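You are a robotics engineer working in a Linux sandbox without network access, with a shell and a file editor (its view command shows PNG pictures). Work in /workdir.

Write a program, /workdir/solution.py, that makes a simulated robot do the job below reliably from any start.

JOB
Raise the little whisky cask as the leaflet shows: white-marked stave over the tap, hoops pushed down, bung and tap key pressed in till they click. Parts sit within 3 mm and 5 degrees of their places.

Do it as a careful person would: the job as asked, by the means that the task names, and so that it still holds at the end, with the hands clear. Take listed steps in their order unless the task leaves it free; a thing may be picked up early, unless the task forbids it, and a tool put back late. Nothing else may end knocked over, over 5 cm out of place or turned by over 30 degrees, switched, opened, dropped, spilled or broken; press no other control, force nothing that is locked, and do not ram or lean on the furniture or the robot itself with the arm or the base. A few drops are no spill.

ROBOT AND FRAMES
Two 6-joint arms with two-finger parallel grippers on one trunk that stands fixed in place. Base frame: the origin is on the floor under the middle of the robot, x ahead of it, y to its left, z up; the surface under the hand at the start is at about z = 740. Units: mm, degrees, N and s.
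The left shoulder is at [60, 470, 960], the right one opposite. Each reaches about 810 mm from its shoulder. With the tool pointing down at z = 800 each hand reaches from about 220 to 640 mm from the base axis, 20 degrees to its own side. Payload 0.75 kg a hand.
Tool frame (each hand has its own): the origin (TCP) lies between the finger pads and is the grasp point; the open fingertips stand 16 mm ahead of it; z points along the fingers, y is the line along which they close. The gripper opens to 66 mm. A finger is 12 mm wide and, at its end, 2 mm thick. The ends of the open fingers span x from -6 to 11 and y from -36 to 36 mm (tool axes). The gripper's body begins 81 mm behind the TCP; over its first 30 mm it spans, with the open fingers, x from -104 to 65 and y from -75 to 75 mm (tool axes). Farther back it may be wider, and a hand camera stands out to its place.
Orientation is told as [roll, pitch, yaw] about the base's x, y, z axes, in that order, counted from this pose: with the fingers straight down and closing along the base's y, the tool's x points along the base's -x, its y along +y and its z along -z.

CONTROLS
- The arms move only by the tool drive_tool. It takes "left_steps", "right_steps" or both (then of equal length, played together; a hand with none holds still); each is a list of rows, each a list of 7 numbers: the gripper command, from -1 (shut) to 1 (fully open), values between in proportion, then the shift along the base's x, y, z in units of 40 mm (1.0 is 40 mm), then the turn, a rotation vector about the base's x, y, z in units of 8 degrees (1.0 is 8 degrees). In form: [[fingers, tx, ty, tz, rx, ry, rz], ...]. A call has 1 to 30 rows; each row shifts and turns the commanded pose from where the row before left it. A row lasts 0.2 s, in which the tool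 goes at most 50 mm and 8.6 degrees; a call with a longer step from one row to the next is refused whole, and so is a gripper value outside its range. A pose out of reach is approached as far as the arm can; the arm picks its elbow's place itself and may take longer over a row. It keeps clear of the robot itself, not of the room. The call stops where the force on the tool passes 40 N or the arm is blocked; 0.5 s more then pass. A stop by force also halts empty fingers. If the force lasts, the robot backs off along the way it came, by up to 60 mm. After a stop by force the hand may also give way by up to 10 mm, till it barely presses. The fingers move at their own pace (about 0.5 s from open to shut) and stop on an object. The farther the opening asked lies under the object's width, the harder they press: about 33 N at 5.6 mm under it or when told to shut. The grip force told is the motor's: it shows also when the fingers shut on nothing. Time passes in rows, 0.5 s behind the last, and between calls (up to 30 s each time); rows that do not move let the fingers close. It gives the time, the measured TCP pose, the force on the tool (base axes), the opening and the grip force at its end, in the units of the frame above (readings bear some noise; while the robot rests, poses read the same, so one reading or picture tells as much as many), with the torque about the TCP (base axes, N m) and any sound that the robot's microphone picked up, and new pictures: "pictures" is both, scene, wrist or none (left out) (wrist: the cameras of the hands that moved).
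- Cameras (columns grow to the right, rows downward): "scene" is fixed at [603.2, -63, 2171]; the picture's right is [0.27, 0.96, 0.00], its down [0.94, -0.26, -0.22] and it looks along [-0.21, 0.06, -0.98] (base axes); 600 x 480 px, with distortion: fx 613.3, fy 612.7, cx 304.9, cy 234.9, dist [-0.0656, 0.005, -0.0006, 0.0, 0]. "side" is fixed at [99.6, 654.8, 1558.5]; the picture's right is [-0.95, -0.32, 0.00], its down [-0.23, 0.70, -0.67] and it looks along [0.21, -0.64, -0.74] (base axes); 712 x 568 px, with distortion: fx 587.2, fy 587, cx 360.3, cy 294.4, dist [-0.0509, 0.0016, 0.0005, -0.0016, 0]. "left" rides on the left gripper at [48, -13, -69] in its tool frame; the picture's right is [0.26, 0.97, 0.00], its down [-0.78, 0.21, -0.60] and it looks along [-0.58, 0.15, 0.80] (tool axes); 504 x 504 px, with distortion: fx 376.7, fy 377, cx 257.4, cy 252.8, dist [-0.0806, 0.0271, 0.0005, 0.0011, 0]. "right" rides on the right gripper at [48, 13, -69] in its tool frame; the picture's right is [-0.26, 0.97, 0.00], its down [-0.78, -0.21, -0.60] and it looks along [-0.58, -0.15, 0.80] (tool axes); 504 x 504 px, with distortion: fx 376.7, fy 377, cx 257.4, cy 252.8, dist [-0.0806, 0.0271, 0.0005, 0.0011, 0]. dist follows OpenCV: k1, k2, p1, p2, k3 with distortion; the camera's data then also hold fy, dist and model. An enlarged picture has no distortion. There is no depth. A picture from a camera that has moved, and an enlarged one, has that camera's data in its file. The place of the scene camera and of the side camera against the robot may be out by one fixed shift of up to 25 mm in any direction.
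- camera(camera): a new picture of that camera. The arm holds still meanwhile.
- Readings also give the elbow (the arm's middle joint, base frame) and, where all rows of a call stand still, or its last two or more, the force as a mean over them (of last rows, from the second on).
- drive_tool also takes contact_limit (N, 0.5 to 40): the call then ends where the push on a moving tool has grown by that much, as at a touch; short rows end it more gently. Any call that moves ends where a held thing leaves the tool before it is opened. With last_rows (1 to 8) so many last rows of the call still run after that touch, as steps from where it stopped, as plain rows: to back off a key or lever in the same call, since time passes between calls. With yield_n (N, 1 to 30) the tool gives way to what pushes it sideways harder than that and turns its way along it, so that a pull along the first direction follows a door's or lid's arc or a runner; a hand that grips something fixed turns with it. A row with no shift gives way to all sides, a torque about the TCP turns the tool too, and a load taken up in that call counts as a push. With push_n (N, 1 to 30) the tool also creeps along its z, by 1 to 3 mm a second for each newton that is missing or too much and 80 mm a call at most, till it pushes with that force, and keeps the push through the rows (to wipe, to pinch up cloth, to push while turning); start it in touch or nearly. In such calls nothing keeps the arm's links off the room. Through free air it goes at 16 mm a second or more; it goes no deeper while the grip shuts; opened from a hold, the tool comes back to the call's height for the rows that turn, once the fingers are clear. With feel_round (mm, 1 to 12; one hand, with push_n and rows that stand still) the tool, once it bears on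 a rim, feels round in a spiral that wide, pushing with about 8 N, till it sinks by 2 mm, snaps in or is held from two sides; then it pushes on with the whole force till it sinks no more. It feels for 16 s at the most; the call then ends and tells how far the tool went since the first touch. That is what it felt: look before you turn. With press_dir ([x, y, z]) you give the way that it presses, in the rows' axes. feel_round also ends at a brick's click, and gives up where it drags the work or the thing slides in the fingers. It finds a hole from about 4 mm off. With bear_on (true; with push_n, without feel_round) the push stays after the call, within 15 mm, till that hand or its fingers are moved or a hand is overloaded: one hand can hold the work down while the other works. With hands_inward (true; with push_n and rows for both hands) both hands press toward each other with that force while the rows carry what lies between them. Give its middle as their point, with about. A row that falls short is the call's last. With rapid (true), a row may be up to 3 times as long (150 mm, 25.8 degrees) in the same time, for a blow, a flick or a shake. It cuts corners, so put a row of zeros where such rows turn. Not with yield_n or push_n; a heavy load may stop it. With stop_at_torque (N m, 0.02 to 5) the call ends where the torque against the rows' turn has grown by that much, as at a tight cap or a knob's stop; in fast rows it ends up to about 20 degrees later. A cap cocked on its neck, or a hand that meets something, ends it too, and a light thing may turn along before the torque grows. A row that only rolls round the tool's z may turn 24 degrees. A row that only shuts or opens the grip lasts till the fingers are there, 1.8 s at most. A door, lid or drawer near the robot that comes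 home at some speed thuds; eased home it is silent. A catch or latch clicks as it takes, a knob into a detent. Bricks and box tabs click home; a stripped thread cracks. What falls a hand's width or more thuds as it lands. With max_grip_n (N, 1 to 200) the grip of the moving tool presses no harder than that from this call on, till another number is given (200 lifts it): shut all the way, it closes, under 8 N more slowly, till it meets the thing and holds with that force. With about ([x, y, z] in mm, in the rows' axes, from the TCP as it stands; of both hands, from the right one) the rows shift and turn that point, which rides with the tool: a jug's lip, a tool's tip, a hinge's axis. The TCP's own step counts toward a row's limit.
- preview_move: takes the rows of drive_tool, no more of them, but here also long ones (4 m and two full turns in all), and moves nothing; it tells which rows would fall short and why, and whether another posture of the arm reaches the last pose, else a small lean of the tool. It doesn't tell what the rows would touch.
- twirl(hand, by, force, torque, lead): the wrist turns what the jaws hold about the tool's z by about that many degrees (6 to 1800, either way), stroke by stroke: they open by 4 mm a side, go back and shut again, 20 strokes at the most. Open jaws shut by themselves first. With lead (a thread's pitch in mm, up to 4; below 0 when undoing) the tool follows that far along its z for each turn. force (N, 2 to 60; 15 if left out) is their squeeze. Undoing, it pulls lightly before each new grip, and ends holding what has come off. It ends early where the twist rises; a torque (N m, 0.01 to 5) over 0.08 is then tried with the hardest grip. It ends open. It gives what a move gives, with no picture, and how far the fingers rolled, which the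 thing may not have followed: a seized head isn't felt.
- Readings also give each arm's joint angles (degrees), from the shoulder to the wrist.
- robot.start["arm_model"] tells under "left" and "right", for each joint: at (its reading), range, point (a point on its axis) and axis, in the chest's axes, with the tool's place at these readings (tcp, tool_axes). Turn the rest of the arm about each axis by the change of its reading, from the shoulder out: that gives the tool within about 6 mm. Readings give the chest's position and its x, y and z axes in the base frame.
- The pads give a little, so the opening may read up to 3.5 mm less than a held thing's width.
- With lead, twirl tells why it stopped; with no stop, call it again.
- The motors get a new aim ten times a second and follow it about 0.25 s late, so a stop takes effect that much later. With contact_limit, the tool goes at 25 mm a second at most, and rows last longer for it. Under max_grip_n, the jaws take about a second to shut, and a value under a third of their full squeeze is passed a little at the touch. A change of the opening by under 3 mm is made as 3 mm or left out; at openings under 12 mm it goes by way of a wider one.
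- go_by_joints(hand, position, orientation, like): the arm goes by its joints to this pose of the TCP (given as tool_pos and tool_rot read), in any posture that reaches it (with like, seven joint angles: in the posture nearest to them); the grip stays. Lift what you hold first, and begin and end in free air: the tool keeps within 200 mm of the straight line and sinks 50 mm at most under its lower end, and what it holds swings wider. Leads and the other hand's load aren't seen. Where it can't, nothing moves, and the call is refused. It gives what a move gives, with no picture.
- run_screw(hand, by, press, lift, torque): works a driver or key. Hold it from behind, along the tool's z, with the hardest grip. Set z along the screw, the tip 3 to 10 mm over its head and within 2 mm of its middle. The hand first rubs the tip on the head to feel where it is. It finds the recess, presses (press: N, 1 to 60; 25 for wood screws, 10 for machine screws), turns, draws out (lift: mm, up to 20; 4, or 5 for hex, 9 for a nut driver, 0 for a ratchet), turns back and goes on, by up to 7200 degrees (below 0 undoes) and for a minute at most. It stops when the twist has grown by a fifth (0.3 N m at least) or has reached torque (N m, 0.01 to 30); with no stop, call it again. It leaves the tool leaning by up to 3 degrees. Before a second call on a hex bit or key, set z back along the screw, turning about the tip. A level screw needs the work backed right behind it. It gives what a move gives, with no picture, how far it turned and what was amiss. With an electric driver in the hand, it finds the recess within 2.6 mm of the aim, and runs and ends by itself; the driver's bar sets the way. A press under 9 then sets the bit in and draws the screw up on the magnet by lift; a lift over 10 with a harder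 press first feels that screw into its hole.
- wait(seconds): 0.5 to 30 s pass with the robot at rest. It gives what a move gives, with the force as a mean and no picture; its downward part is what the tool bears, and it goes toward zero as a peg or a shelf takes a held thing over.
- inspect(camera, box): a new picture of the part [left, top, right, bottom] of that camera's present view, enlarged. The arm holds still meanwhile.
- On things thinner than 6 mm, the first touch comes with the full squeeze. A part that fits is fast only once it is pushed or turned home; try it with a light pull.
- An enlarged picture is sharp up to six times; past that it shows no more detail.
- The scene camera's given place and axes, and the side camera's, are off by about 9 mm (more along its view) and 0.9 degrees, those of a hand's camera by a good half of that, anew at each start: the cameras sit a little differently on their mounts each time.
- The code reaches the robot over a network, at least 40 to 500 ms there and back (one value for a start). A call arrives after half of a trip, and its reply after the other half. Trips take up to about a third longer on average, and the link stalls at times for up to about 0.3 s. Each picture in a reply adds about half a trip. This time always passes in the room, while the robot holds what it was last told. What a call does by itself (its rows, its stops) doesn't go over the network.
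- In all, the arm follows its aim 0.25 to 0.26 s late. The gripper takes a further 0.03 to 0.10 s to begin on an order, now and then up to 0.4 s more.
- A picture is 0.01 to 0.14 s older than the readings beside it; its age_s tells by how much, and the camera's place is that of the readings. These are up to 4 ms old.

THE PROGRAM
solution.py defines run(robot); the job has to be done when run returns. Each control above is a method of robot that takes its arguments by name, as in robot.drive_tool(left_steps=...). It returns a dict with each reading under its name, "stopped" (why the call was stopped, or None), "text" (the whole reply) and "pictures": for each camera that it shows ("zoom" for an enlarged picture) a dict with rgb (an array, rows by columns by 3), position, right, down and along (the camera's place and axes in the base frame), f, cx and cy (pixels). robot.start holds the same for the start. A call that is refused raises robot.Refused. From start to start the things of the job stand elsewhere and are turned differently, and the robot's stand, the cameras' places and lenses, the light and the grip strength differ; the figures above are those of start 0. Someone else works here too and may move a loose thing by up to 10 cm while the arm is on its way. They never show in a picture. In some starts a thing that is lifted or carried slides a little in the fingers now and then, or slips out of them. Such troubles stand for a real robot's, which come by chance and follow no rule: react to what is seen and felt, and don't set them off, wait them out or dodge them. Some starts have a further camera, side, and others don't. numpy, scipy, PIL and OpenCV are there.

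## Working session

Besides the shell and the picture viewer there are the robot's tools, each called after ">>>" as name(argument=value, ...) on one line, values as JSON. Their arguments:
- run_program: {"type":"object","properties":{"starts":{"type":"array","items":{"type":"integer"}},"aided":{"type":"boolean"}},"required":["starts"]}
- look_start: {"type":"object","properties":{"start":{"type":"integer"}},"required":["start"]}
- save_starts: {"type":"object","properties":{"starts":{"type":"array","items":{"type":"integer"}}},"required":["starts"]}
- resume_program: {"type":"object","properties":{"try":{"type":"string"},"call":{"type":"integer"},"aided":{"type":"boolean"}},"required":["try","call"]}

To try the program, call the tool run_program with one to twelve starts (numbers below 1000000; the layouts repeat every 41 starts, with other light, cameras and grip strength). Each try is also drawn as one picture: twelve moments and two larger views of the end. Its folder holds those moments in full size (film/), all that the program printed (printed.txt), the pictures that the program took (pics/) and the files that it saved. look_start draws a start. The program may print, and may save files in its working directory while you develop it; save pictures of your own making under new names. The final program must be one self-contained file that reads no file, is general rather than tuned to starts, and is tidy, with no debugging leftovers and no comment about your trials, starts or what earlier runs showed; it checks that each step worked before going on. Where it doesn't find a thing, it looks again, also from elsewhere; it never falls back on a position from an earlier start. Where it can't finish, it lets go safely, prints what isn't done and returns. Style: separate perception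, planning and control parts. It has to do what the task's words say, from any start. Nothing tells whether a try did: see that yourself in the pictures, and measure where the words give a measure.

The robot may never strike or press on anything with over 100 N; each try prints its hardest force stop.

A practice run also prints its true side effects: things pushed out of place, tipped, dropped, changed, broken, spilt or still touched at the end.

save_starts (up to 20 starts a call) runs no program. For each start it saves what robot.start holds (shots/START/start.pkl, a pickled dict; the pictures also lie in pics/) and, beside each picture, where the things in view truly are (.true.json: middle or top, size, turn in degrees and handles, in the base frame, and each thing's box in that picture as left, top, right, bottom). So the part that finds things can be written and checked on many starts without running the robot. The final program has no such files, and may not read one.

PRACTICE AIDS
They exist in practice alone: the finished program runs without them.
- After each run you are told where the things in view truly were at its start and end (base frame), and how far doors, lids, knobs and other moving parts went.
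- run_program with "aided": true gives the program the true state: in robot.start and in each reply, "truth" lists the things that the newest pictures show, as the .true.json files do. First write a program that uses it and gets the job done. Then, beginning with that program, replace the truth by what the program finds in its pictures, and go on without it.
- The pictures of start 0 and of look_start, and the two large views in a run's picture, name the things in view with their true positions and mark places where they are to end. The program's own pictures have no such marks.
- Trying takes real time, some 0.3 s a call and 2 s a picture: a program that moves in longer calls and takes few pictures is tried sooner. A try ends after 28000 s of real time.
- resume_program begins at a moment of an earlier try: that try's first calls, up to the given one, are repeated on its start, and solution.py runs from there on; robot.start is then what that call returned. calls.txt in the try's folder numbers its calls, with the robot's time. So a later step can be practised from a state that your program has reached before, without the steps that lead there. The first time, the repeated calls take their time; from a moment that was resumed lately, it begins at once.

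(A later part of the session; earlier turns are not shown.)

```bash
cd /workdir; cat src/67_*.py src/70_*.py src/dev_trace.py
```

```text
# ======================================================================================
# Control: taking the cameras to where they see things
# ======================================================================================

class Lookout:
    def __init__(self, world, hands):
        self.world, self.hands = world, hands

    def view(self, points, distances, elevations, without=(), dislike=lambda eyes: 0):
        """A shot of these points by the empty hand that has the better view."""
        options = []
        for hand in self.hands:
            if not hand.arm.held:
                busy = hand.partner.arm.held is not None
                solids = self.world.solids(without) + (hand.partner.arm.solids() if busy else [])
                options.append((*best_view(hand.room(shy=busy), points, solids, distances, elevations, dislike), hand))
        _, q, hand = min(options, key=lambda option: option[0])
        if q is None:
            raise Mishap("no camera gets a view")
        hand.move(q)
        hand.servo.open_to(66)
        return hand.look()

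    def views_round(self, points, count, distances, elevations, without=()):
        """Shots of these points from sides that lie well apart."""
        shots, centre = [], points.mean(0)

        def dislike(eyes):
            return sum(900 * unit(eyes[:, :2] - centre[:2]) @ unit(shot.pose.t[:2] - centre[:2])
                       + 12 * np.maximum(150 - np.linalg.norm(eyes - shot.pose.t, axis=1), 0) for shot in shots)

        for _ in range(count):
            shots.append(self.view(points, distances, elevations, without, dislike))
        return shots

    def check_grip(self, hand):
        """See with both cameras how the held thing sits in the fingers; False if it does not show there."""
        arm, thing = hand.arm, hand.arm.held
        shots = [hand.look()]

        def dislike(eyes):
            return (1200 * (1 - np.abs(unit(eyes - thing.centre) @ arm.tool.R[:, 0 if thing.shape in HOOPS else 1]))
                    + 12 * np.maximum(150 - np.linalg.norm(eyes - shots[-1].pose.t, axis=1), 0))

        for _ in range(2):
            with contextlib.suppress(Mishap):
                shots.append(self.view(thing.pose(thing.shape.skin[::3]), view_distances(thing.shape), (10, 25, 40, 55), [thing], dislike))
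            sighting = in_the_fingers(shots, arm, self.world.solids([thing]))
            if sighting.good:
                thing.pose, arm.grip = sighting.pose, sighting.pose.inverse() @ arm.tool
                return True
        return False

    def measure(self, thing):
        """Look from two sides where a thing is believed to rest; False if it is not there."""
        elevations = (55, 70, 85) if thing.on_table else (20, 30, 45)
        shots = self.views_round(thing.pose(thing.shape.skin[::3]), 2, view_distances(thing.shape), elevations, [thing])
        sighting = at_rest(shots, thing, self.world.solids([thing]))
        if sighting.good:
            thing.pose = sighting.pose
        return sighting.good

    def measure_ring(self, staves):
        """Look down on the staves in the groove; the ones that could be made out."""
        shots = self.views_round(circle(50, CASK_TOP + 1, 12)[:, :3], 2, (210, 250, 300), (50, 62))
        return [stave for stave in staves if self.update(shots, stave)]

    def update(self, shots, thing):
        sighting = at_rest(shots, thing, self.world.solids([thing]))
        if sighting.good:
            thing.pose = sighting.pose
        return sighting.good

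    def search_table(self, things, near):
        """Look over the table, beginning near a point, till these things are found."""
        for thing in things:
            thing.pose = None
        for elevations in ((70, 85), (50, 60)):
            unseen = table_grid(20).astype(float) + 8 * EZ
            unseen = unseen[np.min([solid.gap(unseen) for solid in FIXTURE_SOLIDS], axis=0) > 10]
            for _ in range(22):
                missing = [thing for thing in things if thing.pose is None]
                if not missing or not len(unseen):
                    break
                first = unseen[np.linalg.norm(unseen - near, axis=1).argmin()]
                patch = np.linalg.norm(unseen - first, axis=1) < 130
                near, seen = unseen[patch].mean(0), np.linalg.norm(unseen - first, axis=1) < 30
                with contextlib.suppress(Mishap):
                    shot = self.view(unseen[patch][::3], (300, 350, 400, 450), elevations)
                    self.pick_out(shot, missing)
                    seen |= (shot.shows(unseen[:, None] + circle(18, 0, 4)[:, :3]).all(1) & (cdist(unseen, [shot.pose.t])[:, 0] < 480)
                             & unhidden(unseen, shot.pose.t, self.world.solids(self.world.loose) + shot.blockers, 6))
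                unseen = unseen[~seen]

    def pick_out(self, shot, things):
        """Whatever in this shot looks like one of the things gets a closer look."""
        for thing in things:
            others = self.world.solids()
            guesses = scan_table(shot, thing.shape, others) if thing.pose is None else []
            likely = best_of(on_the_table([shot], thing.shape, guess, others, 3) for guess in guesses)
            if likely.quality > 0.42 and likely.contrast > 0.65:
                points = likely.pose(thing.shape.skin[::3])
                closer = self.view(points, view_distances(thing.shape), (55, 70, 85))
                rivals = [rival for rival in things if rival.pose is None and (rival is thing or {rival.shape, thing.shape} <= {*HOOPS})]
                found = {rival: best_of(on_the_table([closer], rival.shape, guess, others, 4)
                                        for guess in [likely.pose] + scan_table(closer, rival.shape, others)
                                        if length(guess.t - likely.pose.t) < 60) for rival in rivals}
                best = max(found, key=lambda rival: found[rival].quality)
                if found[best].good:
                    best.pose = found[best].pose

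    def find(self, thing, *poses):
        """Find a resting thing: in one of the poses in which it may be, or else somewhere on the table."""
        for pose in poses:
            thing.pose = pose
            if self.measure(thing):
                return
        self.search_table([thing], poses[0].t)
        if thing.pose is None:
            raise Mishap(f"the {thing.name} was not found")


# ======================================================================================
# The job
# ======================================================================================

class Cooper:
    def __init__(self, robot):
        self.world = World(robot.start)
        self.hands = {arm: Hand(robot, self.world, arm) for arm in self.world.arms}
        for arm, hand in self.hands.items():
            hand.partner = self.hands[self.world.other(arm)]
        self.lookout = Lookout(self.world, list(self.hands.values()))
        self.marked = None
        world = self.world
        self.to_do = [("finding the cask's stand", self.get_bearings), ("finding the parts", self.find_parts),
                      ("raising the staves", self.raise_staves), ("closing the ring", self.close_ring)]
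        self.to_do += [("fitting the " + hoop.name, functools.partial(self.fit_hoop, hoop)) for hoop in world.hoops]
        self.to_do += [("pressing in the " + thing.name, functools.partial(self.press_in, thing))
                       for thing in (world.lid, world.bung, world.key)]

    def get_bearings(self):
        for hand in self.hands.values():
            hand.find_the_bench()
        shots = [shot for hand in reversed(self.hands.values()) for shot in hand.calibrate()]
        self.marked = max(self.world.staves, key=lambda stave: whiteness(shots, stave))
        foot = find_leaflet(shots)
        if foot is not None:
            self.world.leaflet = leaflet_solid(LEAFLET_WIDTH + 30).placed(foot)

    def find_parts(self):
        world = self.world
        self.lookout.search_table([world.lid, *world.hoops, world.bung, world.key], world.arms[0].tool.t)

    def set_down(self, hand, station):
        """Bring the held thing to a station, with a look at the grip before each try."""
        thing = hand.arm.held
        hand.reach(station.above[0] @ hand.arm.grip)
        for nudge in ((0, 0, 0), (0, 0, 0), (0, 2, 0), (2, 0, 0), (-2, 0, 0), (0, -2, 0)):
            hand.feel()
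            if not self.lookout.check_grip(hand) and thing.shape in HOOPS:
                raise Mishap(f"the {thing.name} does not show in the fingers")
            if hand.lower(station, station.pose.R @ nudge):
                return
            hand.lift(station)
        raise Mishap(f"the {thing.name} does not go down")

    def transfer(self, thing, move):
        """Take a thing and put it at the move's end; if that fails, put it back."""
        hand, thing.pose = self.hands[move.arm], move.start.pose
        try:
            hand.take(thing, move.grip)
            hand.lift(move.start)
            self.set_down(hand, move.end)
        except Mishap:
            with contextlib.suppress(Mishap):
                if move.arm.held:
                    hand.feel()
                    hand.reach(move.start.above[0] @ move.arm.grip)
                    hand.lower(move.start)
            raise
        finally:
            hand.let_go(move.grip.opening)

    def bring(self, thing):
        """Carry a thing to its home, move by move, and see where it is after each."""
        if thing.pose is None:
            self.lookout.search_table([thing], np.zeros(3))
        for _ in range(8):
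            moves = route_home(self.world, thing, self.world.arms) if thing.pose else None
            if not moves:
                raise Mishap(f"the {thing.name} is out of sight or out of reach")
            move = moves[0]
            try:
                self.transfer(thing, move)
            except Mishap as mishap:
                print("Trying again:", mishap)
                self.lookout.find(thing, move.start.pose, move.end.pose)
            else:
                if thing.shape is not STAVE or not self.look_after_stave(self.hands[move.arm], thing):
                    self.lookout.find(thing, move.end.pose, move.start.pose)
            if thing.has_arrived():
                return
        raise Mishap(f"the {thing.name} did not get to its place")

    def look_after_stave(self, hand, stave):
        """See how a stave and its neighbours stand once it is let go; False if it does not show."""
        shots = [hand.look()]
        for other in self.world.staves:
            if other is not stave and other.pose and length(other.pose.t - stave.pose.t) < 45:
                self.lookout.update(shots, other)
        return self.lookout.update(shots, stave)

    def stroke(self, spots, *arguments):
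        """Touch the cask at the handiest of these (cost, point) spots; the index of the one taken."""
        solids = self.world.solids(self.world.hoops) + [LOOSE_LAYER]
        options = [(*pushing_pose(arm, point, unit(point * (1, 1, 0)), solids), cost, index, hand)
                   for index, (cost, point) in enumerate(spots) for arm, hand in self.hands.items()]
        _, tool, _, index, hand = min(options, key=lambda option: option[0] + option[2])
        if tool is None:
            raise Mishap("no hand gets to that side of the cask")
        hand.stroke(tool, unit(spots[index][1] * (1, 1, 0)), *arguments)
        return index

    def lean_in(self, staves):
        """Push those of the staves onto the liner that stand off it; whether there were any."""
        chest = (0, -STAVE.THICKNESS / 2, 96)
        loose = [stave for stave in staves if stave.home.local(stave.pose(chest))[1] < chest[1] - 2.5]
        for stave in loose:
            gap = stave.home(chest) - stave.pose(chest)
            inward = stave.home.R[:, 1]
            self.stroke([(0, stave.pose(chest))], [-5 * inward, inward * (gap @ inward + 4)])
            stave.pose = stave.home
        return bool(loose)

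    def raise_staves(self):
        raised = []
        for stave, place in stave_order(self.world, self.marked):
            stave.home = stave_seat(place)
            self.bring(stave)
            raised.append(stave)
            with contextlib.suppress(Mishap):
                self.lean_in(raised)

    def close_ring(self):
        staves = self.world.staves
        for _ in range(4):
            self.lookout.measure_ring(staves)
            astray = [stave for stave in staves if not stave.has_arrived()]
            for stave in astray:
                self.bring(stave)
            if not self.lean_in(staves) and not astray:
                return
        raise Mishap("not all staves lean on the liner")

    def fit_hoop(self, hoop):
        """Drop the hoop over the staves, then drive it down from its highest side, again and again."""
        self.bring(hoop)
        pushed = []
        for _ in range(4):
            ledge = hoop.pose(circle(hoop.shape.top_radius, hoop.shape.HEIGHT, 12)[:, :3])
            points = [unit(point * (1, 1, 0)) * cask_radius(point[2] + 5) + (point[2] + 5) * EZ for point in ledge]
            costs = [-0.5 * point[2] + sum(weight * unit(point[:2]) @ unit(done[:2]) for weight, done in zip((4, 1), pushed[::-1]))
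                     for point in points]
            point = points[self.push_down(list(zip(costs, points)), hoop)]
            pushed.append(point)
            self.lookout.measure(hoop)

    def push_down(self, spots, hoop):
        solids = self.world.solids([hoop]) + [LOOSE_LAYER]
        options = [(*pushing_pose(arm, point, unit(point * (1, 1, 0)), solids), cost, index, hand)
                   for index, (cost, point) in enumerate(spots) for arm, hand in self.hands.items()]
        _, tool, _, index, hand = min(options, key=lambda option: option[0] + option[2])
        if tool is None:
            raise Mishap("no hand gets to that side of the cask")
        point = spots[index][1]
        outward = unit(point * (1, 1, 0))
        hand.stroke(tool, outward, [-2 * outward, -2 * outward - 7 * EZ], -28 * EZ - 7 * outward, point[2] - hoop.home.t[2] - 12)
        return index

    def press_in(self, thing):
        """Set a thing in its hole, then take it anew from above and press it home."""
        for force in (26, 30, 34, 36, 36):
            if thing.pose is None or not thing.has_arrived():
                self.bring(thing)
            if thing.is_home() and (thing.clicked or thing.shape is LID):
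                return
            move = pressing_move(self.world, thing)
            if move is None:
                raise Mishap(f"no hand gets to the {thing.name}")
            hand, thing.pose = self.hands[move.arm], move.start.pose
            try:
                hand.take(thing, move.grip)
                hand.press_home(move.end.pose, force)
            finally:
                hand.let_go(move.grip.opening)
            self.lookout.find(thing, thing.pose)
        raise Mishap(f"the {thing.name} does not go home")

    def work(self):
        try:
            while self.to_do:
                self.to_do[0][1]()
                del self.to_do[0]
        except Mishap as mishap:
            print(f"Stopped, as {mishap}. Not done: {', '.join(name for name, _ in self.to_do)}.")
        for hand in self.hands.values():
            with contextlib.suppress(Mishap):
                hand.move(PARKED)


def run(robot):
    Cooper(robot).work()

# ---------------- dev only ----------------
import faulthandler, pickle, time, traceback, os, sys, glob
LIMIT = 3000
class Trace:
    def __init__(s, robot):
        s.robot, s.start, s.Refused, s.n, s.t = robot, robot.start, robot.Refused, 0, robot.start['time_s']
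        s.f = open('log.pkl', 'wb'); s.txt = open('log.txt', 'w'); s.t0 = time.time(); s.truth = robot.start.get('truth'); s.last = robot.start
    def dump(s, kind, d):
        pickle.dump((kind, s.n, d), s.f); s.f.flush()
    def note(s, *a):
        print(f'{s.n:4d} {s.t:6.1f}', *a, file=s.txt, flush=True)
    def __getattr__(s, name):
        def f(**k):
            if time.time() - s.t0 > LIMIT - 60: raise SystemExit('dev time limit')
            r = getattr(s.robot, name)(**k); s.n += 1; s.t = r.get('time_s', s.t); s.last = r
            if r.get('pictures'): s.truth = r.get('truth')
            s.dump('call', dict(name=name, args=k, reply={a: b for a, b in r.items() if a not in ('pictures', 'truth', 'text')}))
            if r.get('stopped'): s.note('STOPPED', r['stopped'])
            extra = [l for l in r['text'].split('\n') if not l.startswith(('left_', 'right_', 'time_s', 'chest', 'left joints', 'right joints', 'truth')) and 'pics/' not in l and l.strip() not in ('', 'taken')]
            if extra: s.note('TEXT', ' | '.join(extra)[:300])
            if PRESSING: h = PRESSING[0]; s.note('   pressing', r[h + '_tool_pos'], 'F', r[h + '_ft_force'], 'w', r[h + '_gripper_width'])
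            return r
        return f
TR = JOB = None; PRESSING = []
def note(*a):
    if TR: TR.note(*a)
def P_(p): return None if p is None else (p.R.copy(), p.t.copy())
def wrap_(cls, name, before=None, after=None):
    old = getattr(cls, name) if cls else globals()[name]
    @functools.wraps(old)
    def new(self, *a, **k):
        if before: before(self, *a, **k)
        r = old(self, *a, **k)
        if after: after(self, r, *a, **k)
        return r
    setattr(cls, name, new) if cls else globals().update({name: new})
def r1(v): return np.round(v, 1).tolist()
def nm(t): return t.name + (str(JOB.world.staves.index(t)) + '>' + str(t.home and groove_place(t.home)) if t.shape is STAVE else '')
def sg(s): return f'sup {s.support:.2f} n {s.count} c {s.contrast:.2f}' + ('' if s.good else ' BAD')
def where(t, p):
    if p is None: return None
    if t.home is not None and p.t[2] > 45: return 'home' + str(r1(Pose().step_to(max(alike(t.shape, t.home), key=lambda h: h.R[:, 0] @ p.R[:, 0]).inverse() @ p)))
    return str(r1(p.t)) + f' yaw {azimuth_of(p.R[:, 0]):.0f} tilt {angle_between(p.R[:, 2], EZ):.0f}'
def truth_of(t, p):
    if not TR.truth or p is None or getattr(JOB, 'off', None) is None: return ''
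    h = {STAVE: 70, LID: 17}.get(t.shape, 7); c = p(h * EZ)
    ts = [x for x in TR.truth if t.name in x['name']]
    if not ts: return ''
    x = min(ts, key=lambda x: length(x['centre'] - JOB.off - c))
    return f"TRUE-seen {r1(x['centre'] - JOB.off - c)} tilt {x['tilt']}"
def _shot(self, shot, *a, **k):
    shot.n = TR.n; shot.told = shot.pose; shot.pic = self.servo.reply['pictures'][self.arm.hand]
def _sight(self, ok, shot, *a, **k):
    arm = self.arm
    note('  look', arm.hand, ok, 'miss', r1(length(shot.told((0, 0, 200)) - shot.pose((0, 0, 200)))), 'doubt', r1(self.calibration.doubt(arm.q)[0]))
    jpg = cv2.imencode('.jpg', shot.rgb[..., ::-1], [cv2.IMWRITE_JPEG_QUALITY, 94, cv2.IMWRITE_JPEG_SAMPLING_FACTOR, cv2.IMWRITE_JPEG_SAMPLING_FACTOR_444])[1]
    TR.dump('shot', dict(hand=arm.hand, pic=dict(shot.pic, rgb=None), jpg=jpg, pose=P_(shot.pose), told=P_(shot.told), tool=P_(arm.tool), q=arm.q, width=arm.width, ok=ok,
        blockers=[(b.corners.astype('f4'), b.planes.astype('f4')) for b in shot.blockers], grips=[P_(a.grip) for a in self.world.arms],
        things=[(t.name, P_(t.pose), t.sure) for t in self.world.things], held=[a.held and self.world.things.index(a.held) for a in self.world.arms], truth=TR.truth))
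wrap_(Hand, 'shoot', after=_shot); wrap_(Hand, 'sight', after=_sight)
def _line(self, r, tool, *a, **k): note('   line', self.arm.hand, 'err', r1(tool.step_to(self.arm.tool)[:3]), 'F', self.reply[self.arm.hand + '_ft_force'], 'w', self.arm.width)
def _settle(self, r, tool, *a, **k): note('   settle', 'err', r1(tool.step_to(self.arm.tool)))
def _travel(self, r, P, *a, **k): note('   travel', self.arm.hand, len(P), 'err', r1(self.arm.tool_at(P[-1]).step_to(self.arm.tool)[:3]), 'q', np.round(self.arm.q).astype(int).tolist())
wrap_(Servo, 'line', after=_line); wrap_(Servo, 'settle', after=_settle); wrap_(Servo, 'travel', after=_travel)
wrap_(Servo, 'shut', after=lambda s, r: note('  shut', s.arm.width))
wrap_(Servo, 'press', before=lambda s, f, p, *a: (PRESSING.append(s.arm.hand), note(' PRESS', r1(f), 'at', r1(s.arm.tool(p)), *map(r1, a))),
      after=lambda s, r, f, p, *a: (PRESSING.clear(), note(' pressed to', r1(s.arm.tool(p)), 'click', s.clicked)))
wrap_(Hand, 'take', before=lambda s, t, g: note('TAKE', s.arm.hand, nm(t), 'grip', [x is g for x in grips_for(t.shape)].index(True), 'slant', round(angle_between((t.pose @ g.pose).R[:, 2], -EZ)), where(t, t.pose)))
wrap_(Hand, 'lower', after=lambda s, r, st, *a: note(' lowered', r, r1(st.pose.step_to(s.arm.held.pose))))
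wrap_(Hand, 'stroke', before=lambda s, tool, out, *a: note('STROKE', s.arm.hand, 'az', round(azimuth_of(out)), 'slant', round(angle_between(tool.R[:, 2], -EZ))))
wrap_(None, 'at_rest', after=lambda shots, s, t, o: note(' at_rest', nm(t), len(shots), sg(s), where(t, s.pose), truth_of(t, s.pose)))
wrap_(None, 'in_the_fingers', after=lambda shots, s, arm, o: note(' in_fingers', len(shots), sg(s), r1(Pose().step_to(arm.held.pose.inverse() @ s.pose)), truth_of(arm.held, s.pose)))
def _picked(self, r, shot, things):
    for t in things:
        if t.pose is not None: note('FOUND', nm(t), where(t, t.pose), truth_of(t, t.pose))
wrap_(Lookout, 'pick_out', after=_picked)
wrap_(Lookout, 'search_table', before=lambda s, things, *a: note('SEARCH', [nm(t) for t in things]))
wrap_(None, 'find_leaflet', after=lambda s, p: note('LEAFLET', p and r1(p.t)))
wrap_(Mishap, '__init__', before=lambda s, *a: note('MISHAP', *a))
class Pk(pickle.Pickler):
    def persistent_id(s, o):
        if isinstance(o, Trace): return 'TR'
        if isinstance(o, dict) and 'text' in o: return 'None'
        if isinstance(o, type) and globals().get(o.__name__) is o and o.__module__ == Pose.__module__: return o.__name__
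        if isinstance(o, Shape):
            for k, v in globals().items():
                if v is o: return k
                if isinstance(v, (list, tuple)) and k.isupper():
                    for i, x in enumerate(v):
                        if x is o: return f'{k}[{i}]'
class Upk(pickle.Unpickler):
    def persistent_load(s, k): return eval(k)
def ck_name(r): return 'ck_' + '_'.join(f'{x:.0f}' for x in r['left_tool_pos'] + r['right_tool_pos']) + '.pkl'
def checkpoint(job, label):
    with open(ck_name(TR.last), 'wb') as f: Pk(f).dump(job)
    note('CHECKPOINT', label)
def restore(start):
    here = np.array(start['left_tool_pos'] + start['right_tool_pos'])
    best = min(glob.glob('/workdir/runs/*/ck_*_*.pkl'), key=lambda f: (round(length(np.array(os.path.basename(f)[3:-4].split('_'), float) - here) / 4), f))
    note('RESTORED', best)
    return Upk(open(best, 'rb')).load()
class Steps(list):
    def __delitem__(s, k):
        list.__delitem__(s, k)
        if s:
            hand = next(iter(JOB.hands.values())); hand.servo.call('wait', seconds=0.5); checkpoint(JOB, 'before ' + s[0][0])
def dev_work(job): job.work()
if os.path.exists('/workdir/src/dev_extra.py'): exec(open('/workdir/src/dev_extra.py').read())
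def run(robot):
    global TR, JOB
    faulthandler.dump_traceback_later(LIMIT, exit=True, file=open('hang.txt', 'w'))
    TR = Trace(robot)
    try:
        if TR.t > 1: JOB = restore(TR.start)
        else:
            JOB = Cooper(TR); JOB.to_do = Steps(JOB.to_do)
            JOB.off = next((np.r_[np.array(t['centre'][:2]) - (11, 135.9), 740] for t in TR.start.get('truth', ()) if 'marked' in t['name']), None)
        dev_work(JOB)
    except BaseException: note(traceback.format_exc()); print(traceback.format_exc()[-400:])
    print('calls', TR.n, 'sim', TR.t, 'real', round(time.time() - TR.t0))
    faulthandler.cancel_dump_traceback_later()
```

```bash
cd /workdir; cat src/50_*.py src/55_*.py src/57_*.py
```

```text
# ======================================================================================
# Planning: clearance and free paths
# ======================================================================================

class Room:
    """Tells how much room an arm, with this opening and load, has in given postures."""
    PLENTY = 40.0

    def __init__(self, arm, solids, width, load=(), other=None):
        self.arm, self.width, self.load = arm, width, load
        self.solids = list(solids) + KEEP_OUT
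        self.lows = np.array([solid.low for solid in self.solids])
        self.highs = np.array([solid.high for solid in self.solids])
        self.other = None
        if other is not None:
            centres, radii = other.balls(other.q, other.width)
            coarse = (radii > 0) | (np.arange(len(radii)) % 9 == 0)
            self.other = centres[coarse], np.maximum(radii[coarse], 8) + (40 if other.held else 10)

    def at(self, q, plenty=PLENTY, tips_on_table=False):
        centres, radii = self.arm.balls(np.atleast_2d(q), self.width, self.load)
        count = len(centres)
        centres, radii = centres.reshape(-1, 3), np.tile(radii, count)
        low, high = (centres - (radii + plenty)[:, None]).T, (centres + (radii + plenty)[:, None]).T
        room = np.minimum(plenty, centres[:, 2] - radii + (np.where(radii > 0, -4, 3) if tips_on_table else 0))
        for index in np.flatnonzero(((self.lows < high.max(1)) & (self.highs > low.min(1))).all(1)):
            solid = self.solids[index]
            near = np.flatnonzero((low[2] < solid.high[2]) & (low[1] < solid.high[1]) & (high[1] > solid.low[1])
                                  & (low[0] < solid.high[0]) & (high[0] > solid.low[0]))
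            room[near] = np.minimum(room[near], solid.gap(centres[near]) - radii[near])
        if self.other is not None:
            some = np.flatnonzero((radii > 0) | (np.arange(len(radii)) % 5 == 0))
            room[some] = np.minimum(room[some], (cdist(centres[some], self.other[0]) - self.other[1]).min(1) - radii[some])
        return room.reshape(count, -1).min(1)


JOINT_LEVERS = np.array([8.0, 8.0, 6.0, 4.0, 4.0, 2.0])


def travel(a, b):
    """About how far (mm) the hand goes between two postures."""
    return np.linalg.norm((a - b) * JOINT_LEVERS, axis=-1)


def between(a, b, spacing):
    return a + (b - a) * np.linspace(0, 1, int(travel(a, b) / spacing) + 2)[:, None]


def stepping_stones(arm, ends, dice, count=700):
    """Postures to pass through: near a path's ends, round the cask, and anywhere between."""
    share = np.clip(dice.uniform(-0.6, 1.6, (count, 1)), 0, 1)
    mixed = ends[0] + share * (ends[1] - ends[0])
    tools = Pose(about_z(dice.uniform(-180, 180, count) * (dice.random(count) < 0.5)), np.zeros(3)) @ arm.tool_at(mixed)
    shifts = (dice.normal(0, 1, (count, 3)) + 0.7 * EZ) * dice.choice([25, 50, 100], (count, 1))
    drawn_in = np.clip(mixed + dice.normal(0, 15, (count, 6)) + (0, -30, 25, 0, 0, 0), JOINT_LOW + 4, JOINT_HIGH - 4)
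    stones = np.vstack([arm.joints_for(tools.shifted(shifts), 3), drawn_in[:count // 5]])
    stones = stones[np.isfinite(stones[:, 0])]
    return stones[np.argsort(travel(stones[:, None], ends).sum(1) * dice.uniform(1, 1.4, len(stones)))]


def find_path(room, start, goal):
    """Postures to go through by the joints, as far from everything as can be; None if there is no way."""
    ends = np.array([start, goal])
    at_ends, dice = room.at(ends), np.random.default_rng(0)

    def passable(q):
        needed = np.minimum(wanted, (at_ends - 2 + 0.1 * np.maximum(travel(q[:, None], ends) - 30, 0)).min(1))
        return room.at(q, wanted) >= needed

    def open_way(a, b):
        return all(passable(between(a, b, spacing)).all() for spacing in (70, max(wanted * 0.6, 6)))

    def straightened(path):
        kept = [0]
        while kept[-1] < len(path) - 1:
            ahead = range(len(path) - 1, kept[-1] + 1, -1)
            kept.append(next((k for k in ahead if open_way(path[kept[-1]], path[k])), kept[-1] + 1))
        return [path[k] for k in kept[1:]]

    for wanted in (24, 16, 10, 6):
        if open_way(start, goal):
            return [goal]
        trees = [[[start]], [[goal]]]
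        stones = stepping_stones(room.arm, ends, dice)
        for stone in stones[passable(stones)]:
            reached = []
            for tree in trees:
                branch = tree[travel(np.array([path[-1] for path in tree]), stone).argmin()]
                if open_way(branch[-1], stone):
                    tree.append(branch + [stone])
                    reached.append(branch)
            if len(reached) == 2:
                return straightened(reached[0] + [stone] + reached[1][::-1])
    return None

# ======================================================================================
# Planning: grips, and routes from station to station
# ======================================================================================

FINGER_FACE = np.vstack([np.linspace((8, 0, 16.4), (17.6, 0, -31), 100), np.linspace((-1.7, 0, 16.4), (-18.9, 0, -31), 100)])

Grip = collections.namedtuple("Grip", "pose width opening cost")


def pinches(edge, up, across, tilts, bite, width, opening, cost=0.0):
    """Grips that close along across over an edge.  The fingers lean by each tilt and reach bite below the edge."""
    along, grips = np.cross(across, up), []
    for tilt, side in itertools.product(tilts, (1, -1)):
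        R = axes_from(turn(across * tilt) @ -up, side * across)
        heights, offsets = FINGER_FACE @ R.T @ up, FINGER_FACE @ R.T @ along
        touching = offsets[heights < heights.min() + bite]
        origin = edge - up * (heights.min() + bite) - along * (touching.min() + touching.max()) / 2
        grips.append(Grip(Pose(R, origin), width, opening, cost + 0.6 * (tilt / 60) ** 2))
    return grips


@functools.cache
def grips_for(shape):
    """The ways to hold a shape; a grip's pose is the tool's in the shape's frame."""
    if shape is STAVE:
        bites = (14, 20, 0), (10.5, 18, 0.4), (7.5, 16, 1.0)
        spots = [(0, span(65, 5))] + [(x, np.r_[-65:-34:5, 35:66:5]) for x in (-3.5, 3.5)]
        by_top = [pinches((x, 0, STAVE.LENGTH), EZ, EY, tilts, bite, STAVE.THICKNESS, opening, cost + abs(x) / 10)
                  for bite, opening, cost in bites for x, tilts in spots]
        by_edges = [pinches((0, 4.5 * side, 124), side * EY, EX, (-40, 0, 40), 7.5, 28, 42, 3) for side in (-1, 1)]
        return sum(by_top + by_edges, [])
    if shape is LID:
        return pinches(LID.TOP * EZ, EZ, EY, span(50, 10), 13.5, 2 * LID.COLLAR, 48)
    if shape is BUNG:
        return [grip for opening, cost in ((44, 0), (35, 1))
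                for grip in pinches(BUNG.TOP * EZ, EZ, EY, span(50, 10), 13.5, 2 * BUNG.RADIUS, opening, cost)]
    if shape is KEY:
        up = KEY.rests[0][0].R[2]
        lying = [pinches(KEY.middle + KEY.THICKNESS / 2 * EY, up, EX, (-40, -20, 0, 20, 30, 35, 38, 41, 44, 47, 49), 7.5,
                         KEY.WIDTH, opening, cost) for opening, cost in ((52, 0), (43, 1))]
        by_shank = pinches((0, 5, 10), up, EX, span(45, 15), 11, 10, 22, 2)
        by_ends = pinches((0, 0, KEY.TOP / 2), up, np.cross(EX, up), span(45, 15), 7, KEY.TOP, 48, 4)
        return sum(lying, []) + by_shank + by_ends + pinches(KEY.TOP * EZ, EZ, EX, span(45, 5), 12, KEY.WIDTH, 52)
    up, outward = turn(-LEAN * EY) @ EZ, turn(-LEAN * EY) @ EX
    return pinches((shape.top_radius, 0, shape.HEIGHT), up, outward, span(50, 10), 8.5, shape.WALL, 14)


def seated(grip, meant):
    """A grip once the pads have squared and centred the thing; along them it stays as it was."""
    step = Pose().step_to(meant.inverse() @ grip)
    return meant @ Pose().moved(step * (1, 0, 1, 0, 1, 0))


class Station:
    """Where a thing can be let go: its poses on the way there, first in free air and then in touch."""

    def __init__(self, above, down):
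        self.above, self.down, self.way, self.pose = above, down, above + down, down[-1]


def groove_station(place, pose=None):
    lift = 40 if place == 0 else 21
    down = [stave_seat(place, lift, -2, 3), stave_seat(place, 0, -2, 3), stave_seat(place)] if pose is None else [pose]
    return Station([stave_seat(place, lift, 13, 3), stave_seat(place, lift, 3, 3)], down)


def stations_at(shape, pose):
    """The stations for a thing that rests in this pose, one for each of its symmetries."""
    if shape is STAVE and groove_place(pose) is not None:
        return [groove_station(groove_place(pose), pose)]
    over_cask = shape in HOOPS and length(pose.t[:2]) < 60
    lift = max(52, CASK_TOP + 25 - pose.t[2]) if over_cask else 52
    return [Station([same.shifted(lift * EZ)], [same]) for same in alike(shape, pose)]


def home_stations(thing):
    """The stations from which a thing gets to its home."""
    def station(pose):
        if thing.shape in HOOPS:
            pose = Pose(pose.R, (0, 0, CASK_TOP - 2.5))
            return Station([pose.shifted(26 * EZ), pose.shifted(8 * EZ)], [pose])
        depth = {LID: LID.UNDERSIDE, BUNG: BUNG.SHANK, KEY: KEY.SHANK}[thing.shape]
        poses = [pose.shifted((depth + height) * EZ) for height in (20, 4, -7.5)]
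        return Station(poses[:2], poses[2:])

    if thing.shape is STAVE:
        return [groove_station(groove_place(thing.home))]
    return [station(pose) for pose in alike(thing.shape, thing.home)]


def standoff(tool):
    """Where the empty hand waits, wide open, before it goes in to this pose."""
    back = tool.shifted(-22 * tool.R[..., 2])
    return back.shifted(np.maximum(tool.t[..., 2] + 30 - back.t[..., 2], 62 - back(FINGERTIP)[..., 2])[..., None] * EZ)


def strain(q):
    """A cost for postures near the joints' limits."""
    return (np.maximum(0, 1 - np.minimum(q - JOINT_LOW, JOINT_HIGH - q) / 25) ** 2).sum(-1)


@functools.cache
def grip_table(shape):
    poses, *numbers = zip(*grips_for(shape))
    return Pose.stack(poses), *np.array(numbers, float)


def grip_costs(arm, shape, station, solids):
    """What each grip costs this arm at a station: infinite if out of reach or without room."""
    poses, widths, openings, costs = grip_table(shape)
    tools = [pose @ poses for pose in station.way]
    waiting = standoff(tools[-1])
    halfway = Pose(waiting.R, (waiting.t + 2 * tools[-1].t) / 3)
    postures = arm.joints_for(Pose.stack([*tools, halfway, waiting]), 4)
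    costs = np.nan_to_num(costs / 2 + 0.4 * strain(postures).max(0), nan=np.inf)
    for width, opening in set(zip(widths, openings)):
        least = np.where(np.isfinite(costs) & (widths == width) & (openings == opening), 8.0, np.nan)
        for stage, gap, less in ((-3, opening, 0), (-3, width, -0.5), (-2, opening, 0), (-1, 66, 3), (0, width, 2)):
            some = np.flatnonzero(least > 0.7)
            if len(some):
                least[some] = np.minimum(least[some], Room(arm, solids, gap).at(postures[stage, some], 8, tips_on_table=True) - less)
        costs += np.where(least <= 0.7, np.inf, 0.1 * np.fmax(4 - least, 0) ** 2)
    return costs


Move = collections.namedtuple("Move", "arm grip start end")


def cheapest_route(arms, shape, starts, relays, goals, costs_at):
    """(cost, moves) from a start to a goal, by way of relays if need be.  Each of them is a list of stations."""
    stops = [starts, *relays, goals]
    tables = [np.array([[costs_at(arm, station) for arm in arms] for station in stop]) for stop in stops]
    least = np.array([table.min(0).ravel() for table in tables])
    pairs = least[:, None] + least[None]
    total, previous = dijkstra(pairs.min(2) + 2, indices=0, return_predecessors=True)
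    here, moves = len(stops) - 1, []
    while previous[here] >= 0:
        arm, grip = divmod(pairs[previous[here], here].argmin(), len(grips_for(shape)))
        start, end = (stops[k][tables[k][:, arm, grip].argmin()] for k in (previous[here], here))
        moves.insert(0, Move(arms[arm], grips_for(shape)[grip], start, end))
        here = previous[here]
    return total[-1], moves


def table_relays(world, thing):
    """Free spots on the table, handy for both arms, where a thing can be laid down to be taken anew."""
    rest = max((rest for rest, _ in thing.shape.rests), key=lambda rest: rest.R[2] @ thing.pose.R[2])
    rest = rest.shifted(-rest(thing.shape.skin).mean(0) * (1, 1, 0))
    radius = max(np.linalg.norm(rest(thing.shape.skin)[:, :2], axis=1).max(), 42)
    spots = grid(np.arange(radius - 185, 232 - radius, 8), np.arange(radius - 350, 390 - radius, 8), [0])
    for solid in world.solids([thing]):
        spots = spots[solid.gap(spots + solid.centre * EZ) > radius + 8]
    spots = spots[sorted(set(peaks(-cdist(spots, world.shoulders()).max(1), spots, 70, 7)))] if len(spots) else spots
    yaws = [0] if thing.shape.period < 180 and rest.R[2, 2] > 0.99 else range(0, 360, 30)
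    return [stations_at(thing.shape, standing(*spot, yaw) @ rest) for spot in spots for yaw in yaws]


def upright_relays(world, stave):
    """The free places in the groove and slots in the rack."""
    taken = np.array([other.pose.t for other in world.staves if other.pose is not None] + [stave_seat(0).t])
    stations = [groove_station(place) for place in range(12)]
    stations += [stations_at(STAVE, RACK_POSE @ RACK.slot(index))[0] for index in range(12) if stave.pose.R[2, 2] < 0.9]
    return [[station] for station in stations if cdist([station.pose.t], taken).min() > 18]


def route_home(world, thing, arms):
    """The moves that bring a thing from where it rests to its home."""
    solids = world.solids([thing]) + ([] if thing.on_table else [LOOSE_LAYER])
    costs_at = functools.cache(lambda arm, station: grip_costs(arm, thing.shape, station, solids))
    starts, goals = stations_at(thing.shape, thing.pose), home_stations(thing)
    relays = upright_relays(world, thing) if thing.shape is STAVE else []
    cost, moves = cheapest_route(arms, thing.shape, starts, relays, goals, costs_at)
    if cost > 5 and thing.on_table:
        cost, moves = cheapest_route(arms, thing.shape, starts, relays + table_relays(world, thing), goals, costs_at)
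    return moves


def pressing_move(world, thing):
    """The arm, the grip and the way round in which a thing that stands in its hole is best pressed home."""
    solids, options = world.solids([thing]) + [LOOSE_LAYER], []
    slants = 8 * (1 + grip_table(thing.shape)[0].R[:, 2, 2])
    for start, arm in itertools.product(stations_at(thing.shape, thing.pose), world.arms):
        home = max(alike(thing.shape, thing.home), key=lambda pose: pose.R[:, 0] @ start.pose.R[:, 0])
        end = Station([start.pose], [home])
        costs = grip_costs(arm, thing.shape, end, solids) + slants
        options.append((costs.min(), Move(arm, grips_for(thing.shape)[costs.argmin()], start, end)))
    cost, move = min(options, key=lambda option: option[0])
    return move if np.isfinite(cost) else None


def stave_order(world, marked):
    """The (stave, place) pairs in an order in which the arms can reach them all.

    The ring is taken apart in thought, the handiest place first, and raised the other way round.
    """
    arms = world.arms
    slots = {stations_at(STAVE, stave.pose)[0]: stave for stave in world.staves if stave is not marked}
    at_slots = {(arm, station): grip_costs(arm, STAVE, station, world.solids([stave]))
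                for station, stave in slots.items() for arm in arms}
    for costs in at_slots.values():
        costs += 0.007 * np.isfinite(costs).sum()
    grooves, filled, order = [groove_station(place) for place in range(12)], set(range(12)), []

    @functools.cache
    def at_groove(arm, place, neighbours):
        solids = world.solids() + [STAVE.solids[0].placed(stave_seat(other)) for other in neighbours]
        return grip_costs(arm, STAVE, grooves[place], solids)

    def costs_at(arm, station):
        if station in slots:
            return at_slots[arm, station]
        place = grooves.index(station)
        return at_groove(arm, place, frozenset(others & {(place + side) % 12 for side in (-1, 1)}))

    for _ in range(11):
        options = []
        for place in filled - {0}:
            others = filled - {place}
            relays = [[grooves[free]] for free in range(12) if free not in filled]
            cost, moves = cheapest_route(arms, STAVE, list(slots), relays, [grooves[place]], costs_at)
            beside = sum((place + side) % 12 in others for side in (-1, 1))
            options.append((cost + 0.6 * (place < 6) + 0.3 * beside, place, moves))
        _, place, moves = min(options, key=lambda option: option[0])
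        order.append((slots.pop(moves[0].start if moves else next(iter(slots))), place))
        filled.remove(place)
    return [(marked, 0)] + order[::-1]


# ======================================================================================
# Planning: views, and pushes with the fingertips
# ======================================================================================

AIM_RAY = unit([0, -0.25, 1])


def view_postures(arm, centre, distances, elevations):
    """Postures in which the hand's camera looks at a point through the gap of the open fingers."""
    distance, elevation, azimuth, roll = grid(distances, elevations, np.arange(0, 360, 20), np.arange(0, 360, 30)).T
    R = about_z(azimuth) @ about_y(-90 - elevation) @ about_z(roll)
    cameras = Pose(R @ axes_from(AIM_RAY, EY).T, centre - R[..., 2] * distance[:, None])
    q = arm.joints_for(cameras @ arm.mount.inverse(), 8)
    return q[np.isfinite(q[:, 0])]


def view_distances(shape):
    return np.ptp(shape.skin, axis=0).max() * 0.7 + np.array([130, 180, 250, 330])


def best_view(room, points, solids, distances, elevations, dislike):
    """(cost, posture) for a near view of these points with few of them hidden; dislike rates the camera's places."""
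    arm, centre = room.arm, points.mean(0)
    postures = view_postures(arm, centre, distances, elevations)
    if not len(postures):
        return np.inf, None
    eyes = (arm.tool_at(postures) @ arm.mount).t
    costs = 0.5 * travel(postures, arm.q) + 4 * np.linalg.norm(eyes - centre, axis=1) + dislike(eyes)
    costs += 200 * strain(postures) + 8 * np.maximum(np.abs(postures[:, 3]) - 70, 0)
    order = np.argsort(costs)[:700]
    order = order[room.at(postures[order]) > 25]
    order = order[np.sort(np.unique(np.round(eyes[order]), axis=0, return_index=True)[1])][:50]
    totals = [costs[k] + 2500 * (1 - unhidden(points, eyes[k], solids).mean()) for k in order]
    return (min(totals), postures[order[np.argmin(totals)]]) if totals else (np.inf, None)


def pushing_pose(arm, point, outward, solids):
    """(cost, tool) for the shut fingers to touch a point of the cask's side with their very tip, as steeply as can be."""
    swivel, tilt, roll = grid(span(75, 15), np.arange(15, 71, 5), np.arange(0, 360, 15)).T
    R = about_z(azimuth_of(outward) + swivel) @ about_y(tilt) @ about_z(roll) @ FINGERS_DOWN
    corners = box_corners(-1.7, 8, -2, 2, 16.4) @ R.swapaxes(-1, -2)
    proud = corners @ outward - (corners @ outward).min(1, keepdims=True)
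    weights = np.exp(-proud)[..., None]
    tools = Pose(R, point - (corners * weights).sum(1) / weights.sum(1))
    postures = arm.joints_for(Pose.stack([tools.shifted(out * outward + up * EZ) for out, up in ((4, 2), (22, 12), (-3, -15))]), 5)
    costs = np.nan_to_num((tilt / 30) ** 2 + 0.3 * np.sort(proud)[:, 1] + strain(postures).max(0), nan=np.inf)
    order = np.argsort(costs)[:np.isfinite(costs).sum()]
    room = Room(arm, solids, 0)
    for some in np.array_split(order, len(order) // 100 + 1) if len(order) else ():
        free = some[(room.at(postures[0, some], 8) > 3) & (room.at(postures[1, some], 20) > 12)]
        if len(free):
            return costs[free[0]], tools[free[0]]
    return np.inf, None
```

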